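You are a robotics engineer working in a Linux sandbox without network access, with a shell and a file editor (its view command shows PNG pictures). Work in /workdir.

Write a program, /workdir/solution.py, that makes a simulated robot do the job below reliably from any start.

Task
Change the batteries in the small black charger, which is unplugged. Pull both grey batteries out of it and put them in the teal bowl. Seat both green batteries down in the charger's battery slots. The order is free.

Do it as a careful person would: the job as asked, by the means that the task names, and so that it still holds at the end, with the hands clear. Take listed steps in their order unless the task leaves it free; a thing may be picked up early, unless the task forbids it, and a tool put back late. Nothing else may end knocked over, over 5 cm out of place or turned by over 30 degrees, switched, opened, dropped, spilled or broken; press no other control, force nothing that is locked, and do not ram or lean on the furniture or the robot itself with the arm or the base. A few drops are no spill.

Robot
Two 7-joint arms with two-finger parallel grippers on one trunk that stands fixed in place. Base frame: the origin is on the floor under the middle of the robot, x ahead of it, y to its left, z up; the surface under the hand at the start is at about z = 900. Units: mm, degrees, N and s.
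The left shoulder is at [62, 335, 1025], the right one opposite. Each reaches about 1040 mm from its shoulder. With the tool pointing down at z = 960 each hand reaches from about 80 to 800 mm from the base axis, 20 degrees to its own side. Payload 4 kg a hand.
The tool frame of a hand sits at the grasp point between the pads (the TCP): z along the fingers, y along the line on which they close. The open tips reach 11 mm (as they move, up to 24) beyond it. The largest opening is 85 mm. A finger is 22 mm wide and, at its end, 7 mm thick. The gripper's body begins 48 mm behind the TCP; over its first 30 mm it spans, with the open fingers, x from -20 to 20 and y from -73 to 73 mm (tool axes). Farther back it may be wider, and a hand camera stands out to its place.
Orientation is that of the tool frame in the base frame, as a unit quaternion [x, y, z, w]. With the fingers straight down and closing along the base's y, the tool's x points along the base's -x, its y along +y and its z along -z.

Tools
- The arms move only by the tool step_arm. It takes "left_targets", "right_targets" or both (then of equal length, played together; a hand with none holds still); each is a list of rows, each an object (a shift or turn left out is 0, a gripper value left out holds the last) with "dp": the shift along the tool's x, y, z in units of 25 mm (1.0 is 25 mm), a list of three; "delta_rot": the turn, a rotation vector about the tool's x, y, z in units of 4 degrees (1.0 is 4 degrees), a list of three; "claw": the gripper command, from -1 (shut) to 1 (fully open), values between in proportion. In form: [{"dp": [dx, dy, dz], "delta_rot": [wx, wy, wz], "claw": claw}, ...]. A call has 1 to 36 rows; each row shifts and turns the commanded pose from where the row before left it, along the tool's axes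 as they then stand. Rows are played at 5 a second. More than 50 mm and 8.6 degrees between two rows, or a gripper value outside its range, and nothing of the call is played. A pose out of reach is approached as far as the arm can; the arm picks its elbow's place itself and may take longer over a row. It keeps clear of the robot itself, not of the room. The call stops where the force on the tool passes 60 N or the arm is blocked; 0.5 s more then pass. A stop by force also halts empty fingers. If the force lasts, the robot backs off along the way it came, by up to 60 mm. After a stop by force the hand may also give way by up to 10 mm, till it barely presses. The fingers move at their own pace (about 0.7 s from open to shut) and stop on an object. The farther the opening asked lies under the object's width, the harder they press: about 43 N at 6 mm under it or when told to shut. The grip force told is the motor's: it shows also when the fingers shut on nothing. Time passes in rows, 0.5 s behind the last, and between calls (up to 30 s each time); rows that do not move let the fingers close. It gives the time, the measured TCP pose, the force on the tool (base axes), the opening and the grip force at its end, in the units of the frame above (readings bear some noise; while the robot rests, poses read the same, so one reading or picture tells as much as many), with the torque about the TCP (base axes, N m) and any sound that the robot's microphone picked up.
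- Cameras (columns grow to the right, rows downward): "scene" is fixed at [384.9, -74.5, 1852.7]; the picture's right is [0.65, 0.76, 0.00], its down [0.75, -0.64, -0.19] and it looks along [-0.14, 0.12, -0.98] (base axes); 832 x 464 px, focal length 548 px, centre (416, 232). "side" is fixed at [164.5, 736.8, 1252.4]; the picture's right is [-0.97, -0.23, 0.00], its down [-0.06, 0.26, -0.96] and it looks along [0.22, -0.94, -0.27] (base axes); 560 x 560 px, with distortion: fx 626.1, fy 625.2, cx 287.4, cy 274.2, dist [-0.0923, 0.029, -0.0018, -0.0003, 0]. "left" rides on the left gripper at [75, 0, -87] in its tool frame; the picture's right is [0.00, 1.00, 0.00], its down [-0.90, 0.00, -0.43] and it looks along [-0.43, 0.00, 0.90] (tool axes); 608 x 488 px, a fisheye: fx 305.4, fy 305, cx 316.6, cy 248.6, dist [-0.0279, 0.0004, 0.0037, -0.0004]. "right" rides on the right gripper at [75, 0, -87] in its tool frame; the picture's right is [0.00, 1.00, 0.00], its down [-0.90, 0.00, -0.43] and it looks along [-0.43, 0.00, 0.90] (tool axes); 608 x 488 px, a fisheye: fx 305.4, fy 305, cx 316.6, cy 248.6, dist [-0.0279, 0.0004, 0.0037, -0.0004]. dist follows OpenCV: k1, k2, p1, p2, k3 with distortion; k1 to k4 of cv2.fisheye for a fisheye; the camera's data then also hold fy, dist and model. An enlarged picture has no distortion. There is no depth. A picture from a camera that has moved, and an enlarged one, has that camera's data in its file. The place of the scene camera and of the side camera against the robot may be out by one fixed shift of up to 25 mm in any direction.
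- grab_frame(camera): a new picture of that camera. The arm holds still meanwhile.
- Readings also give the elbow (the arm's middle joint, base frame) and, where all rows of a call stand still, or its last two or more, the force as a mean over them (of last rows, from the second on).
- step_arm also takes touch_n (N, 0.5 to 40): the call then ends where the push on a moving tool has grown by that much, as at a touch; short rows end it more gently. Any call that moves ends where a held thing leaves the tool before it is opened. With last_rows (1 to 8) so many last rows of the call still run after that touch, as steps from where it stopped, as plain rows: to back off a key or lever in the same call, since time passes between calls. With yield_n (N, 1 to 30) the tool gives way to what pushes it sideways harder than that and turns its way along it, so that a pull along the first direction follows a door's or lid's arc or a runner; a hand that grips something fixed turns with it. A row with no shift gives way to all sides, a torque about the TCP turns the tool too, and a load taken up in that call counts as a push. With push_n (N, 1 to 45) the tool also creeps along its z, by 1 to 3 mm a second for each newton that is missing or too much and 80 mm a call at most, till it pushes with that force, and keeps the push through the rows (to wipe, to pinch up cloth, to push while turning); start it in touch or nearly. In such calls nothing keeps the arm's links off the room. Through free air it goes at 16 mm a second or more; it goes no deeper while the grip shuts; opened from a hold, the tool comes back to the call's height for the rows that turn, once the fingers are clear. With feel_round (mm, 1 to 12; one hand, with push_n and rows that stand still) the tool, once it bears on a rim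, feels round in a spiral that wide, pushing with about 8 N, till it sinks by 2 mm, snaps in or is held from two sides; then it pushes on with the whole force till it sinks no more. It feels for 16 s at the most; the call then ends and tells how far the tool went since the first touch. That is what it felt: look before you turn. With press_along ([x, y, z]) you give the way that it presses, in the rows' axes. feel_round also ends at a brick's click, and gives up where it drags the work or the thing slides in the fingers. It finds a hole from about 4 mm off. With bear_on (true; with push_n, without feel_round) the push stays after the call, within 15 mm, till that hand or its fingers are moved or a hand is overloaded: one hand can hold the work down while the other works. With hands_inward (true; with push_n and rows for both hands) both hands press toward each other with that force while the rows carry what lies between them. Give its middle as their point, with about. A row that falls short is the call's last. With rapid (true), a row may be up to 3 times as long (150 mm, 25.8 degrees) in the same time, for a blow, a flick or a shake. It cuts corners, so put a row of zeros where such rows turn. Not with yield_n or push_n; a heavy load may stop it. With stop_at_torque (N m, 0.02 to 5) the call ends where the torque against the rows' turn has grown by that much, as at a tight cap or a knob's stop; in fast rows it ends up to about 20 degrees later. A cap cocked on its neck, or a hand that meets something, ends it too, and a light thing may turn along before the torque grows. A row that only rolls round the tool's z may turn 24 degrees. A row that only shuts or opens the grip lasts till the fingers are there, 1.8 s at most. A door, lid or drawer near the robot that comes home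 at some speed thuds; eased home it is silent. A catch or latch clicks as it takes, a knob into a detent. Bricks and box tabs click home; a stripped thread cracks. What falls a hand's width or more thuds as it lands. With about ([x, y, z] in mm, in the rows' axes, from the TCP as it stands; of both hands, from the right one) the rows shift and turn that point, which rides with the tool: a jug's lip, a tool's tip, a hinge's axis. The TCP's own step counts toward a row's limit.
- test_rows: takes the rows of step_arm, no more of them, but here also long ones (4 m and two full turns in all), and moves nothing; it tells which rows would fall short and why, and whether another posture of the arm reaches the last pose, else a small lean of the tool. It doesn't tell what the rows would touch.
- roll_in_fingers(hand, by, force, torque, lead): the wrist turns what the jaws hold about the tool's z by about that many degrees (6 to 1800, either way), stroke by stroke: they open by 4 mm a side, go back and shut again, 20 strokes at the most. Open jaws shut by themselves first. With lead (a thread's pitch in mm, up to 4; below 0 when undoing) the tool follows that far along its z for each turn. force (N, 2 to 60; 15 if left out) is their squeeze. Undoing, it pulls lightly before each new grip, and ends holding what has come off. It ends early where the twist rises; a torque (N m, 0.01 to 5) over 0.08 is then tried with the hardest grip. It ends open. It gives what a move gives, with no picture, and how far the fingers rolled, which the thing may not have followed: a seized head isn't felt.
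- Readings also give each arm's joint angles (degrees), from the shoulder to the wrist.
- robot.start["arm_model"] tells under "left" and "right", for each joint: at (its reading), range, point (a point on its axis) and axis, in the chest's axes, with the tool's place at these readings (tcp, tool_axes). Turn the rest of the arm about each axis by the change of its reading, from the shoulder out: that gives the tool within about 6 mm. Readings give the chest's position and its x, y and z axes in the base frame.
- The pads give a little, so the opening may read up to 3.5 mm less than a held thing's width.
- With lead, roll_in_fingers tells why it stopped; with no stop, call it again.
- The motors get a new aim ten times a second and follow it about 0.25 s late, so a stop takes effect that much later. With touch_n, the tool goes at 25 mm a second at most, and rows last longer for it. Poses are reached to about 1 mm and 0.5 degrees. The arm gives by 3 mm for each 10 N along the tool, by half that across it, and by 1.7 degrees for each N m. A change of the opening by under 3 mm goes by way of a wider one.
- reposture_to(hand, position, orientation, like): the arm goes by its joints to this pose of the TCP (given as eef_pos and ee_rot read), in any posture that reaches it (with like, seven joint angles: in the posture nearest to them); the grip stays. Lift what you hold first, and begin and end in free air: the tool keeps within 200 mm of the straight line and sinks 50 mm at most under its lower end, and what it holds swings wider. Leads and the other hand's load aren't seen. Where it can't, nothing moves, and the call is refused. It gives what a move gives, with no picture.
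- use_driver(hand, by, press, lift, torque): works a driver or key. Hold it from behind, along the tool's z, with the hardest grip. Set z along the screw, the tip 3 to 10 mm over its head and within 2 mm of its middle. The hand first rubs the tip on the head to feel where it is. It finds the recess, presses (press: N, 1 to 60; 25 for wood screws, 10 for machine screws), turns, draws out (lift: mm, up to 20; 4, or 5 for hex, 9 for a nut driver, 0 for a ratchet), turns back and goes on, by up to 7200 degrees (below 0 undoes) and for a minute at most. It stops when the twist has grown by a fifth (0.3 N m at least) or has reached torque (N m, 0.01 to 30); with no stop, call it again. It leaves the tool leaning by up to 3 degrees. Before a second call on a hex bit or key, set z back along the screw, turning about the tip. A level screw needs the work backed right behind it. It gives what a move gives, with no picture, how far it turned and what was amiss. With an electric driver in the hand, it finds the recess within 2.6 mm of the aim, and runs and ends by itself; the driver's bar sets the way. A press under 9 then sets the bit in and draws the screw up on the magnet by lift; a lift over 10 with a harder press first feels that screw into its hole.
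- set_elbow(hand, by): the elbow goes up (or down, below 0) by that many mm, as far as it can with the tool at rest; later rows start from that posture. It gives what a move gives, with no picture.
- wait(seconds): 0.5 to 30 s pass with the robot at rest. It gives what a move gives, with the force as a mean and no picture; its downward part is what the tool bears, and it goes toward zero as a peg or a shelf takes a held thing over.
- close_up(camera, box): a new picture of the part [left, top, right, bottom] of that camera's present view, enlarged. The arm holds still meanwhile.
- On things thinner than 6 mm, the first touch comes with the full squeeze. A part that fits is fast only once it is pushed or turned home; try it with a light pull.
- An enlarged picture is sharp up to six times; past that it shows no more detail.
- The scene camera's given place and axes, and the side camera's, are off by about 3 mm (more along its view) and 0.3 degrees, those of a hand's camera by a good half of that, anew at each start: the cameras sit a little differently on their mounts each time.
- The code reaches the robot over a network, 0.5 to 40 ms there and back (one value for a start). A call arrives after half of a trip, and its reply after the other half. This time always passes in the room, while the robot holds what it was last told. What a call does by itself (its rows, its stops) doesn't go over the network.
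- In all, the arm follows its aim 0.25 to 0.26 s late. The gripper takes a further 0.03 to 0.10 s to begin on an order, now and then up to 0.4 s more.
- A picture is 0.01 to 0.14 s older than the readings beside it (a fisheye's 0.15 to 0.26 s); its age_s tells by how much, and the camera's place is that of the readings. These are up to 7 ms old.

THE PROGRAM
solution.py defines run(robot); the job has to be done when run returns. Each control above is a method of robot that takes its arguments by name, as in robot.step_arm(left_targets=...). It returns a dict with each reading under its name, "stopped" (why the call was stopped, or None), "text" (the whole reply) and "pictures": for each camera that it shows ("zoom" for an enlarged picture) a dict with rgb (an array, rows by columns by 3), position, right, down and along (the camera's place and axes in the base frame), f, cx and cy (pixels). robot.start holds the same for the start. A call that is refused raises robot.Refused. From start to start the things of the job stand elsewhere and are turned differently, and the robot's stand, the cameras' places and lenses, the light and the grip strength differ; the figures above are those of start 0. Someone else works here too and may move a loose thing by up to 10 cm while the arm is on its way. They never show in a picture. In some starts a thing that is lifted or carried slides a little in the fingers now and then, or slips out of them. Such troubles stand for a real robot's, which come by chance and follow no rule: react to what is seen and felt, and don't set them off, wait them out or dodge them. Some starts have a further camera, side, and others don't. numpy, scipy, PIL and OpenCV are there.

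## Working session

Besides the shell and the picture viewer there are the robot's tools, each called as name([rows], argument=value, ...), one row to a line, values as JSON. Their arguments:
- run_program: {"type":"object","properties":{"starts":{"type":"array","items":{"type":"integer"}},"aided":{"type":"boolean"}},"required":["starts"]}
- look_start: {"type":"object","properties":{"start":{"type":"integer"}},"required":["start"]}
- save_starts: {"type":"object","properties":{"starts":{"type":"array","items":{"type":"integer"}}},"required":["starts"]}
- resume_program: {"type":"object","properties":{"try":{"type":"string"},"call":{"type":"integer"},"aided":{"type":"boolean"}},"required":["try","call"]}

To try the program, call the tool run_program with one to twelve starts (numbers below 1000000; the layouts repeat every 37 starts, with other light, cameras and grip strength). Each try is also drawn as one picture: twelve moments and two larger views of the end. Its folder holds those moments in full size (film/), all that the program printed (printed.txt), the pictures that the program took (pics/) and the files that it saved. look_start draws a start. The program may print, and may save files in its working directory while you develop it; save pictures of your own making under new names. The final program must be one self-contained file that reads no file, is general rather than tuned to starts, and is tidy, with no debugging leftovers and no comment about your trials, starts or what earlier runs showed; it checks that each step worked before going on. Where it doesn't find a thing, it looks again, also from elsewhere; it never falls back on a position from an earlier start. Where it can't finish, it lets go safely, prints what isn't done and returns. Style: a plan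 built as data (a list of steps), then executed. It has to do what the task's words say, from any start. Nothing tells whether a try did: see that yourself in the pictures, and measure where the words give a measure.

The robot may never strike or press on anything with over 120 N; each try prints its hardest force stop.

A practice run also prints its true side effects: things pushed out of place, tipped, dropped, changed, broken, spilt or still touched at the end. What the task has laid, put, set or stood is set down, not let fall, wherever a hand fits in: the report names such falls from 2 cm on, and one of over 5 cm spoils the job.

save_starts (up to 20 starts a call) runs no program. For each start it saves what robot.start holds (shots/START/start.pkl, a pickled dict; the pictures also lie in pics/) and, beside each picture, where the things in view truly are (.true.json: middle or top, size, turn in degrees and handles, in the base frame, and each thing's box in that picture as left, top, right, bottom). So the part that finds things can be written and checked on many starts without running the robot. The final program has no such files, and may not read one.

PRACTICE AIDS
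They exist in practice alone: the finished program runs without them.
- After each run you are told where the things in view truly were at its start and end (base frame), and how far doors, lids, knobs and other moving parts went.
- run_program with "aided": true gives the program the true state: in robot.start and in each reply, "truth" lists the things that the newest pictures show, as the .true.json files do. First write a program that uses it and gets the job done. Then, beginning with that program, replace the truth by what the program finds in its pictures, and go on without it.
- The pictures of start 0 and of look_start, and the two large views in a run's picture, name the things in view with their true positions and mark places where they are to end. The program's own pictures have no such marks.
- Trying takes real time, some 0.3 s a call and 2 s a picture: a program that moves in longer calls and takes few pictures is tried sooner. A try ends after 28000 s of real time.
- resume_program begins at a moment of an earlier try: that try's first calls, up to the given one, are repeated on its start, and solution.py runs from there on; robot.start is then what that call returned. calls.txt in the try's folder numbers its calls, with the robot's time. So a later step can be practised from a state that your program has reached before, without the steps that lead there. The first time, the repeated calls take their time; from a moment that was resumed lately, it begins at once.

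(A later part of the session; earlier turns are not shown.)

```bash
cd /workdir && ls && wc -l src/* && cat src/core.py
```

```text
body.py
body_collect.py
ev.py
layouts.pkl
lg.sh
lib0.py
mont.py
pics
pp.sh
runs
shots
shw.py
solution.py
src
start0
summ.py
t1.py
t2.py
t3.py
v
  342 src/core.py
   42 src/dbg.py
  648 src/job.py
  247 src/vision.py
 1279 total
"""Change the batteries in the small black charger.

The hand cameras find the things. The job is a list of steps; each step is tried, checked
and, if need be, tried again. Lengths are in mm, angles in degrees, forces in N.
"""
import itertools
from collections import namedtuple
from functools import cached_property

import cv2
import numpy as np
from scipy import ndimage
from scipy.optimize import least_squares
from scipy.spatial.transform import Rotation

# The robot
UP = np.array([0.0, 0.0, 1.0])
FINGERS_DOWN = np.diag([-1.0, 1.0, -1.0])
SHOULDER = {"left": np.array([62.0, 335.0, 1025.0]), "right": np.array([62.0, -335.0, 1025.0])}
OUTWARD = {"left": 1.0, "right": -1.0}
WRIST_BACK = 310.0       # from the TCP back to the wrist joint
WRIST_REACH = 716.0      # from the shoulder to the wrist, with the elbow still bent
TIP = 24.0               # how far nearly shut fingertips reach beyond the TCP
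FULL_OPENING = 85.0
LENS_AT = np.array([75.0, 0.0, -87.0])

# The things
TABLE_Z = 900.0
BATTERY_LENGTH, BATTERY_RADIUS = 50.0, 7.0
GREEN_LENGTH = 41.0      # the sleeve, without the silver cap
CHARGER_SIZE = (105.0, 75.0)
DECK_Z = TABLE_Z + 19.0  # the charger's top, where the plus signs are
RIM_Z = TABLE_Z + 32.0
SEAT_Z = TABLE_Z + 31.0  # the axis of a seated battery
MARK_SPACING = 11.0
MARKS_TO_SEATS = 35.0
SLOT_OFFSET = 12.0       # from the charger's middle line to a slot
RIM_OFFSET = 28.0        # and to the rim beside it
BOWL_RADIUS, BOWL_RIM_Z, BOWL_FLOOR_Z = 56.0, TABLE_Z + 41.0, TABLE_Z + 4.0
CLUTTER_TOP = TABLE_Z + 160.0

# The way of working
GRIP_OFFSET = 4.0        # a battery is held this far from its middle, toward the flat end
ROCKING = 18.0           # the hand rocks this far over the rim to lift a battery off its contacts
LAYING_TILT = 15.0
LAYING_GAP = 4.5
TRIES = 5
SURVEY_POSES = {"left": [(340, 360, 40), (500, 330, 30), (520, 110, 0), (340, 110, 0)],
                "right": [(340, -220, -25), (500, -210, -10), (520, -40, 0), (340, -40, 0)]}
SURVEY_SHIFTS = np.array([(0.0, 0.0, 0.0), (35.0, 25.0, 0.0), (-30.0, 45.0, -15.0)])

Pose = namedtuple("Pose", "p R")


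class Setback(Exception):
    """A try at a step did not work; the step may be tried again."""


# ---------------------------------------------------------------- geometry

def turn(axis, degrees):
    return Rotation.from_rotvec(np.radians(degrees) * np.asarray(axis, float)).as_matrix()


def heading(degrees):
    return np.array([np.cos(np.radians(degrees)), np.sin(np.radians(degrees)), 0.0])


def bearing(vector):
    return float(np.degrees(np.arctan2(vector[1], vector[0])))


def wrap(degrees):
    return (degrees + 180.0) % 360.0 - 180.0


def unit(vector):
    return vector / max(np.linalg.norm(vector), 1e-9)


def angle_between(R1, R2):
    return float(np.degrees(Rotation.from_matrix(R1.T @ R2).magnitude()))


def attitude(yaw, pitch=0.0, roll=0.0):
    """Fingers down with the camera behind `yaw`; pitch tips the hand's top toward `yaw`, roll to its right."""
    return turn(UP, yaw) @ turn([1, 0, 0], roll) @ turn([0, 1, 0], pitch) @ FINGERS_DOWN


def yaw_and_lean(R):
    """Split an attitude into a turn about the vertical and a lean (a level rotation vector)."""
    axis = np.cross(UP, -R[:, 2])
    lean = unit(axis) * np.arctan2(np.linalg.norm(axis), -R[2, 2])
    upright = Rotation.from_rotvec(-lean).as_matrix() @ R
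    return bearing(-upright[:, 0]), lean


def shifted(pose, shift):
    return Pose(pose.p + shift, pose.R)


def raised(pose, height):
    return shifted(pose, height * UP)


def backed(pose, distance):
    return shifted(pose, -distance * pose.R[:, 2])


def level_distance(a, b):
    return float(np.linalg.norm((a - b)[:2]))


def swung(pose, pivot, axis, degrees):
    Q = turn(axis, degrees)
    return Pose(pivot + Q @ (pose.p - pivot), Q @ pose.R)


# ---------------------------------------------------------------- cameras

class View:
    """One picture with the camera that took it."""

    def __init__(self, picture, tool, mount):
        self.picture, self.tool = picture, tool
        self.rgb = picture.get("rgb")
        self.position, self.axes = self.mounted(mount)

    @cached_property
    def colours(self):
        return colours(self)

    def mounted(self, mount):
        """The camera's place and axes, given how it sits off its stated mount (shift and turn, tool axes)."""
        axes = np.column_stack([self.picture[name] for name in ("right", "down", "along")])
        return (self.picture["position"] + self.tool.R @ mount[:3],
                Rotation.from_rotvec(self.tool.R @ np.radians(mount[3:])).as_matrix() @ axes)

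    def project(self, points):
        c = self.picture
        x, y, z = np.moveaxis((np.asarray(points) - self.position) @ self.axes, -1, 0)
        if c.get("model") == "fisheye":
            r = np.hypot(x, y) + 1e-9
            theta = np.minimum(np.arctan2(r, z), 1.45)
            scale = theta * np.polyval([*c["dist"][::-1], 1.0], theta ** 2) / r
        else:
            scale = 1.0 / np.maximum(z, 1e-3)
        return np.stack([c["cx"] + c["f"] * x * scale - 0.5, c["cy"] + c.get("fy", c["f"]) * y * scale - 0.5], -1)

    def sample(self, image, points):
        """What `image`, laid over this picture, shows at a 2-D array of points in space."""
        where = self.project(points).astype(np.float32)
        return cv2.remap(image, where[..., 0], where[..., 1], cv2.INTER_LINEAR)


class Grid:
    """Square cells on a level plane; rows run along x, columns along y."""

    def __init__(self, low, high, cell):
        self.low, self.cell = np.asarray(low, float)[:2], cell
        self.shape = tuple(np.ceil((np.asarray(high, float)[:2] - self.low) / cell).astype(int))

    @classmethod
    def around(cls, centre, half, cell):
        return cls(centre[:2] - half, centre[:2] + half, cell)

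    def points(self, z):
        rows, columns = np.indices(self.shape)
        return np.stack([self.low[0] + rows * self.cell, self.low[1] + columns * self.cell,
                         np.full(self.shape, float(z))], -1)

    def place(self, cells):
        return self.low + np.asarray(cells, float) * self.cell

    def index(self, points):
        cells = np.rint((np.asarray(points)[..., :2] - self.low) / self.cell).astype(int)
        cells = np.clip(cells, 0, np.array(self.shape) - 1)
        return cells[..., 0], cells[..., 1]

    def disc(self, diameter):
        size = int(diameter / self.cell) | 1
        return cv2.getStructuringElement(cv2.MORPH_ELLIPSE, (size, size))


# ---------------------------------------------------------------- one arm

def tip_length(opening):
    """How far the fingertips reach beyond the TCP; they draw back as they open."""
    return np.sqrt(57.0 ** 2 - (opening / 2.0 - 6.1) ** 2) - 33.0


def tips_below(R, opening):
    """How far the lowest point of the fingertips, whose corners are round, lies below the TCP."""
    x, y, z = R[2]
    return -z * (tip_length(opening) - 4.0) + 7.0 * abs(x) + (opening / 2.0 + 7.0) * abs(y) + 4.0 * np.hypot(x, z)


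def hand_spheres(opening):
    """The hand as spheres (x, y, z, radius) in the tool's axes; the first four are the fingers."""
    half = opening / 2.0
    pairs = [(0, half + 7, 14, 11), (0, half + 8, -5, 13), (0, half + 15, -24, 18), (0, 42, -48, 19),
             (0, 52, -70, 19), (55, 25, -150, 25)]
    singles = [(0, 0, -70, 35), (0, 0, -110, 40), (82, 0, -100, 22), (55, 0, -115, 12), (-45, 0, -103, 25)]
    wrist = [(0, 0, z, 48) for z in (-160, -210, -260, -310)]
    return np.array([(x, sign * y, z, r) for x, y, z, r in pairs for sign in (1, -1)] + singles + wrist, float)


class Hand:
    def __init__(self, robot, side):
        self.robot, self.side = robot, side
        self.mount = np.zeros(6)
        self.calibrated = False
        self.read(robot.start)
        self.aim = self.pose
        lens = robot.start["pictures"][side]
        self.lens = {key: lens[key] for key in ("f", "fy", "cx", "cy", "dist", "model") if key in lens}
        self.lens_axes = {name: self.pose.R.T @ lens[name] for name in ("right", "down", "along")}
        self.picture_size = np.array(lens["rgb"].shape[1::-1])

    def read(self, reply):
        self.pose = Pose(np.array(reply[self.side + "_eef_pos"], float),
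                         Rotation.from_quat(reply[self.side + "_ee_rot"]).as_matrix())
        self.force = np.array(reply[self.side + "_force"], float)
        self.width = reply[self.side + "_width"]
        self.last_joint = reply[self.side + "_joint angles"][6]

    # Reach

    def wrist_offset(self, pose):
        return pose.p - WRIST_BACK * pose.R[:, 2] - SHOULDER[self.side]

    def middle_yaw(self, pose):
        """The yaw at which the wrist's last joint stands in the middle of its range."""
        return bearing(self.wrist_offset(pose)) + 180.0 * OUTWARD[self.side]

    def can_reach(self, pose):
        twist = wrap(yaw_and_lean(pose.R)[0] - self.middle_yaw(pose))
        return np.linalg.norm(self.wrist_offset(pose)) <= WRIST_REACH and abs(twist) <= 163.0

    def leaned_to_reach(self, pose):
        """The same place, with the hand's top leaning toward the shoulder as far as the reach asks."""
        axis = unit(np.cross(UP, SHOULDER[self.side] - pose.p))
        for degrees in np.arange(0.0, 50.0, 0.5):
            leaned = swung(pose, pose.p, axis, degrees)
            if np.linalg.norm(self.wrist_offset(leaned)) <= WRIST_REACH + 1.0:
                break
        return leaned

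    # Moving

    def route(self, goals, stride, start=None):
        """Poses a row apart from the present aim through the goals, turning the way the wrist allows."""
        start = start or self.aim
        yaw, lean = yaw_and_lean(start.R)
        expected = self.middle_yaw(start) - OUTWARD[self.side] * self.last_joint
        yaw = expected + wrap(yaw - expected)
        poses = []
        for goal in goals:
            goal_yaw, goal_lean = yaw_and_lean(goal.R)
            near = yaw if abs(wrap(goal_yaw - yaw)) < 3.0 else self.middle_yaw(goal)
            goal_yaw = near + wrap(goal_yaw - near)
            turning = np.hypot(goal_yaw - yaw, np.degrees(np.linalg.norm(goal_lean - lean)))
            count = int(max(np.linalg.norm(goal.p - start.p) / stride, turning / min(stride, 7.5))) + 1
            for share in np.arange(1, count + 1) / count:
                R = Rotation.from_rotvec(lean + share * (goal_lean - lean)).as_matrix()
                poses.append(self.leaned_to_reach(Pose(start.p + share * (goal.p - start.p),
                                                       R @ attitude(yaw + share * (goal_yaw - yaw)))))
            start, yaw, lean = goal, goal_yaw, goal_lean
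        return poses

    def rows_through(self, poses):
        rows, last = [], self.aim
        for pose in poses:
            rotation = Rotation.from_matrix(last.R.T @ pose.R).as_rotvec()
            parts = int(np.degrees(np.linalg.norm(rotation)) / 8.4) + 1
            for part in range(parts):
                R = last.R @ Rotation.from_rotvec(rotation * part / parts).as_matrix()
                rows.append({"dp": (R.T @ (pose.p - last.p) / parts / 25.0).tolist(),
                             "delta_rot": (np.degrees(rotation) / parts / 4.0).tolist()})
            last = pose
        return rows

    def play(self, rows, **options):
        """Play the rows; tell why they were stopped, if they were."""
        for first in range(0, len(rows), 36):
            reply = self.robot.step_arm(**{self.side + "_targets": rows[first:first + 36]}, **options)
            self.read(reply)
            if reply["stopped"]:
                return reply["stopped"]
            if "out of reach" in reply["text"]:
                return "out of reach"
        return None

    def move(self, *goals, stride=40.0, opening=None, rest=0, touch=None):
        """Go through the goals. With `touch` (N), stop at a touch and tell whether there was one."""
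        poses = self.route(goals, stride)
        rows = self.rows_through(poses) + [{} for _ in range(rest)]
        if opening is not None:
            rows[0]["claw"] = 2.0 * opening / FULL_OPENING - 1.0
        stop = self.play(rows, **({"touch_n": touch} if touch else {}))
        touched = bool(touch and stop and "as much as was asked" in stop)
        astray = np.linalg.norm(self.pose.p - poses[-1].p) > 12.0 or angle_between(self.pose.R, poses[-1].R) > 3.0
        self.aim = self.pose if stop or astray else poses[-1]
        if not touched and (stop or astray):
            raise Setback(f"the {self.side} hand did not arrive ({stop})")
        return touched

    def settle(self, goal):
        """Go to a pose close by and work off the small error with which the arm reaches it."""
        for _ in range(4):
            error = goal.p - self.pose.p
            if np.abs(error[:2]).max() < 0.5 and abs(error[2]) < 1.2 and angle_between(self.aim.R, goal.R) < 0.5:
                break
            share = 1.0 if np.linalg.norm(error) > 2.0 else 0.8
            self.move(Pose(self.aim.p + share * error, goal.R), stride=10.0, rest=1)

    def feel(self, shift, force):
        """Creep by the shift; tell whether the hand met the force on the way."""
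        return self.move(shifted(self.aim, shift), stride=2.0, rest=1, touch=force)

    def grip(self, opening):
        self.move(self.aim, opening=opening, rest=3)

    def let_go(self):
        """Open just enough; a smaller change would go by way of a wide opening."""
        self.grip(min(self.width + 3.8, FULL_OPENING))

    # Looking

    def look(self):
        picture = self.robot.grab_frame(camera=self.side)["pictures"][self.side]
        return View(picture, self.pose, self.mount)

    def look_closely(self, point, radius):
        """An enlarged picture of what lies within `radius` of the point."""
        camera = {name: self.pose.R @ axis for name, axis in self.lens_axes.items()}
        view = View({**self.lens, **camera, "position": self.pose.p + self.pose.R @ LENS_AT}, self.pose, self.mount)
        half = min(self.lens["f"] * np.arctan(radius / np.linalg.norm(point - view.position)), 190.0)
        middle = np.clip(view.project(point), half, self.picture_size - half)
        box = [int(v) for v in (*(middle - half), *(middle + half))]
        picture = self.robot.close_up(camera=self.side, box=box)["pictures"]["zoom"]
        return View(picture, self.pose, self.mount)
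```

```bash
cd /workdir && cat src/vision.py
```

```text
# ---------------------------------------------------------------- seeing

Charger = namedtuple("Charger", "middle along")      # the middle of the seats; the way from plus to springs
Battery = namedtuple("Battery", "kind middle plus")  # plus: the way to the silver cap (either end if grey)
Hold = namedtuple("Hold", "middle pitch")            # a battery between the fingers, in the tool's axes
Colours = namedtuple("Colours", "light bare green teal dark")


def colours(view):
    """Sort a picture's pixels by their colour against that of the bare counter."""
    rgb = cv2.GaussianBlur(view.rgb.astype(np.float32), (0, 0), 0.8) + 3.0
    sample = rgb[::4, ::4].reshape(-1, 3)
    sample = sample[sample.min(axis=1) > 0.62 * sample.max(axis=1)]
    brightness = sample.sum(axis=1)
    rgb /= np.median(sample[brightness > 0.8 * np.percentile(brightness, 96)], axis=0)
    r, g, b = np.moveaxis(rgb, -1, 0)
    light, spread = rgb.mean(axis=2), rgb.max(axis=2) / rgb.min(axis=2)
    masks = ((light > 0.55) & (spread < 1.17), (g > 1.2 * r) & (g > 1.24 * b),
             (g > 1.7 * r) & (b > 1.6 * r) & (b > 0.8 * g), (light < 0.58) & (spread < 1.35))
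    return Colours(light, *(mask.astype(np.float32) for mask in masks))


def in_clear_view(view, points):
    """Which points a wide picture shows steeply enough and past the shut fingers."""
    c = view.picture
    across, down = np.moveaxis((view.project(points) - [c["cx"], c["cy"]]) / c["f"], -1, 0)
    sight = points - view.position
    steep = -sight[..., 2] > 0.45 * np.linalg.norm(sight, axis=-1)
    inside = view.sample(np.ones(view.rgb.shape[:2], np.float32), points) > 0.99
    return steep & inside & (np.hypot(across, down) < 0.95) & (down < np.where(abs(across) < 0.16, 0.05, 0.24))


def vote(views, grid, colour, z):
    """For each cell, the share of the wide pictures that show it in this colour; NaN where none shows it."""
    points = grid.points(z)
    seen = np.array([in_clear_view(view, points) for view in views])
    shown = np.array([view.sample(getattr(view.colours, colour), points) for view in views])
    return np.where(seen.any(axis=0), (shown * seen).sum(axis=0) / np.maximum(seen.sum(axis=0), 1), np.nan)


def opened(mask, grid, size):
    return cv2.morphologyEx(mask.astype(np.uint8), cv2.MORPH_OPEN, grid.disc(size)) > 0


def closed(mask, grid, size):
    return cv2.morphologyEx(mask.astype(np.uint8), cv2.MORPH_CLOSE, grid.disc(size)) > 0


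def patches(mask, grid, z, least_area):
    """Each patch of a mask as its middle, long axis, length, width and the share of that box it fills."""
    labels, _ = ndimage.label(mask)
    for label, box in enumerate(ndimage.find_objects(labels), 1):
        points = grid.place(np.argwhere(labels[box] == label) + [box[0].start, box[1].start])
        area = len(points) * grid.cell ** 2
        if area >= least_area:
            variances, axes = np.linalg.eigh(np.cov(points.T))
            width, length = np.sqrt(12.0 * np.maximum(variances, 0.01))
            yield np.append(points.mean(axis=0), z), np.append(axes[:, 1], 0.0), length, width, area / (length * width)


def spot_charger(views, grid):
    """Roughly where the charger is: the dark patch that is nearest to it in size."""
    dark = opened(closed(vote(views, grid, "dark", DECK_Z) > 0.5, grid, 12.0), grid, 44.0)
    found = [(abs(length - CHARGER_SIZE[0]) + abs(width - CHARGER_SIZE[1]), middle, axis)
             for middle, axis, length, width, _ in patches(dark, grid, SEAT_Z, 3500.0)]
    misfit, middle, axis = min(found, key=lambda one: one[0], default=(np.inf, None, None))
    return Charger(middle, axis if axis[0] > 0 else -axis) if misfit < 70.0 else None


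def spot_bowl(views, grid):
    """The middle of a round rim of the bowl's size with teal just inside it and none just outside."""
    points = grid.points(BOWL_RIM_Z)
    best = np.zeros(grid.shape)
    for view in views:
        teal = view.sample(view.colours.teal, points) > 0.5
        other = (view.sample(view.colours.light, points) > 0.3) & ~teal
        votes = np.zeros(grid.shape)
        for degrees in range(0, 360, 10):
            inside, outside = (np.rint(-heading(degrees)[:2] * (BOWL_RADIUS + step) / grid.cell).astype(int)
                               for step in (-5.0, 5.0))
            votes += np.roll(teal, inside, (0, 1)) & np.roll(other, outside, (0, 1))
        best = np.maximum(best, ndimage.gaussian_filter(votes / 36.0, 2.0 / grid.cell))
    if best.max() < 0.42:
        return None
    return np.append(grid.place(np.unravel_index(best.argmax(), best.shape)), BOWL_FLOOR_Z)


def spot_batteries(view, grid, kind, z):
    """The batteries of one kind that the picture shows with their axes at height z."""
    seen = view.colours
    mask = view.sample(seen.green if kind == "green" else seen.dark * (seen.light < 0.45), grid.points(z)) > 0.5
    mask = opened(closed(mask, grid, 4.0), grid, 8.0)
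    full_length = GREEN_LENGTH if kind == "green" else BATTERY_LENGTH
    found = []
    for middle, axis, length, width, fill in patches(mask, grid, z, 300.0):
        if not (-7.0 < length - full_length < 12.0 and 10.0 < width < 23.0 and fill > 0.85):
            continue
        if kind == "green":
            axis = axis * cap_side(view, middle, axis)
            middle = middle + axis * (BATTERY_LENGTH - GREEN_LENGTH) / 2.0
        found.append(Battery(kind, middle, axis))
    return found


def cap_side(view, middle, axis):
    """Toward which end of a green sleeve (1 or -1) the silver cap sits: it has sharp edges, a shadow has none."""
    across = np.cross(UP, axis) * np.linspace(-10.0, 10.0, 41)[None, :, None]
    sharpness = []
    for side in (1.0, -1.0):
        along = side * axis * (GREEN_LENGTH / 2.0 + np.linspace(2.5, 6.5, 9))[:, None, None]
        light = view.sample(view.colours.light, middle + along + across + 2.0 * UP)
        sharpness.append((np.diff(np.log(light + 0.1), axis=1) ** 2).sum())
    return 1.0 if sharpness[0] > sharpness[1] else -1.0


def agreed(sightings):
    """The batteries that at least two wide pictures show in the same place, the best attested first."""
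    found = []
    while sightings:
        groups = [[other for other in sightings if np.linalg.norm(other.middle - one.middle) < 13.0
                   and abs(other.plus @ one.plus) > 0.94] for one in sightings]
        group = max(groups, key=len)
        if len(group) < 2:
            break
        found.append(group[0]._replace(middle=np.mean([one.middle for one in group], axis=0)))
        sightings = [one for one in sightings if not any(one is member for member in group)]
    return found


def spot_held(view, hold):
    """How a green battery really lies between the fingers, from the two ends of its sleeve."""
    def ridge(shift, pitch, distances):
        axis, down = turn([0, 1, 0], pitch)[:, [0, 2]].T
        return hold.middle + np.multiply.outer(shift + distances, axis) - BATTERY_RADIUS * down

    def in_room(points):
        return view.tool.p + points @ view.tool.R.T

    distances = np.arange(-45.0, 40.0, 0.2)
    band = ridge(0.0, hold.pitch, distances)[:, None] + np.outer(np.linspace(-3.0, 3.0, 7), [0, 1, 0])
    green = ndimage.binary_closing(view.sample(view.colours.green, in_room(band)).mean(axis=1) > 0.25, np.ones(40))
    runs, count = ndimage.label(green)
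    if not count:
        return None
    run = distances[runs == np.bincount(runs)[1:].argmax() + 1]
    seen = view.project(in_room(ridge(0.0, hold.pitch, run[[0, -1]])))
    ends = np.array([0.0, GREEN_LENGTH]) - BATTERY_LENGTH / 2.0
    shift, pitch = least_squares(lambda v: (view.project(in_room(ridge(*v, ends))) - seen).ravel(),
                                 [0.0, hold.pitch]).x
    if abs(pitch - hold.pitch) > 20.0:
        return None
    return Hold(hold.middle + shift * turn([0, 1, 0], pitch)[:, 0], pitch)


def greys_in_bowl(view, bowl):
    """How many batteries' worth of grey covers the bowl's floor."""
    grid = Grid.around(bowl, 44.0, 1.0)
    points = grid.points(BOWL_FLOOR_Z + BATTERY_RADIUS)
    grey = (view.sample(view.colours.teal + view.colours.green, points) < 0.5) & (view.sample(view.colours.light, points) < 0.6)
    grey = opened(grey & (np.linalg.norm((points - bowl)[..., :2], axis=-1) < 43.0), grid, 7.0)
    return grey.sum() / (2.0 * BATTERY_RADIUS * BATTERY_LENGTH)


def plus_marks(degrees, cell):
    """A drawing of the charger's row of three plus signs."""
    half = int((MARK_SPACING + 7.0) / cell)
    offsets = np.indices((2 * half + 1, 2 * half + 1)) * cell - half * cell
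    along, across = np.tensordot(turn(UP, -degrees)[:2, :2], offsets, 1)
    across_mark = abs(across - MARK_SPACING * np.clip(np.rint(across / MARK_SPACING), -1, 1))
    near, far = np.minimum(abs(along), across_mark), np.maximum(abs(along), across_mark)
    drawing = np.clip(1.0 - (near - 0.35) / 0.7, 0, 1) * np.clip(1.0 - (far - 2.3) / 0.7, 0, 1)
    around = (abs(along) < 4.5) & (abs(across) < MARK_SPACING + 6.0)
    kernel = (drawing - drawing[around].mean()) * around
    return (kernel / np.linalg.norm(kernel)).astype(np.float32), around.astype(np.float32)


def spot_marks(view, near, radius):
    """The three plus signs on the charger's deck, from right to left as one looks from them to the slots."""
    grid = Grid.around(near, radius, 0.6)
    light = np.log(view.sample(view.colours.light, grid.points(DECK_Z)) + 0.08)
    light = cv2.morphologyEx(light, cv2.MORPH_TOPHAT, grid.disc(5.0))
    best = (0.0, 0, None)
    for degrees in range(0, 180, 6):
        kernel, around = plus_marks(degrees, grid.cell)
        energy = cv2.filter2D(light ** 2, -1, around) - cv2.filter2D(light, -1, around) ** 2 / around.sum()
        match = cv2.filter2D(light, -1, kernel) / np.sqrt(np.maximum(energy, 0.0) + 0.3)
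        if match.max() > best[0]:
            best = (match.max(), degrees, np.unravel_index(match.argmax(), match.shape))
    if best[0] < 0.62:
        return None
    middle, along = np.append(grid.place(best[2]), DECK_Z), heading(best[1])
    if deck_side(view, middle, along) < deck_side(view, middle, -along):
        along = -along
    return np.array([centre_of_mark(view, middle + k * MARK_SPACING * np.cross(UP, along)) for k in (-1, 0, 1)])


def deck_side(view, marks, along):
    """How well the charger's body fits if it runs this way from the marks: bare counter lies past its short end."""
    points = (marks - along * np.linspace(27.0, 45.0, 7)[:, None, None]
              + np.cross(UP, along) * np.linspace(-30.0, 30.0, 13)[None, :, None])
    return float(np.minimum(view.sample(view.colours.light, points), 0.8).mean())


def centre_of_mark(view, near):
    for _ in range(2):
        points = Grid.around(near, 4.2, 0.15).points(DECK_Z)
        light = view.sample(view.colours.light, points)
        weight = np.maximum(light - 0.65 * np.median(light) - 0.35 * light.max(), 0.0) + 1e-9
        near = (points * weight[..., None]).sum(axis=(0, 1)) / weight.sum()
    return near


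def charger_at(marks):
    along = np.cross(unit(marks[2] - marks[0]), UP)
    return Charger(marks.mean(axis=0) + MARKS_TO_SEATS * along + (SEAT_Z - DECK_Z) * UP, along)


def marks_of(charger):
    middle = charger.middle - MARKS_TO_SEATS * charger.along - (SEAT_Z - DECK_Z) * UP
    return middle + MARK_SPACING * np.outer([-1, 0, 1], np.cross(UP, charger.along))


def fit_mount(sightings):
    """How the camera sits on the hand, from the marks as seen in several attitudes; and the misfit in mm."""
    pixels = [view.project(marks) for view, marks in sightings]
    first = charger_at(sightings[0][1])

    def misfits(values):
        marks = marks_of(Charger(first.middle + [*values[6:8], 0.0], turn(UP, values[8]) @ first.along))
        views = [View(view.picture, view.tool, values[:6]) for view, _ in sightings]
        errors = [(view.project(marks) - seen) * np.linalg.norm(marks[1] - view.position) / view.picture["f"]
                  for view, seen in zip(views, pixels)]
        shift = values[:3] @ sightings[0][0].tool.R.T @ views[0].axes
        return np.concatenate([np.ravel(errors), 0.15 * shift / [1.7, 1.7, 4.5], 0.15 * values[3:6] / 0.2])

    fit = least_squares(misfits, np.zeros(9))
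    return fit.x[:6], float(np.abs(fit.fun[:-6]).max())


def clutter_in(views, grid):
    """The cells on which something stands. Thin leads and the floor before the counter's edge are left out."""
    bare = vote(views, grid, "bare", TABLE_Z)
    counter = opened(bare > 0.5, grid, 12.0)
    past_edge = np.cumsum(counter, axis=0) > 0
    return opened(closed((bare <= 0.5) & past_edge, grid, 10.0), grid, 22.0), counter
```

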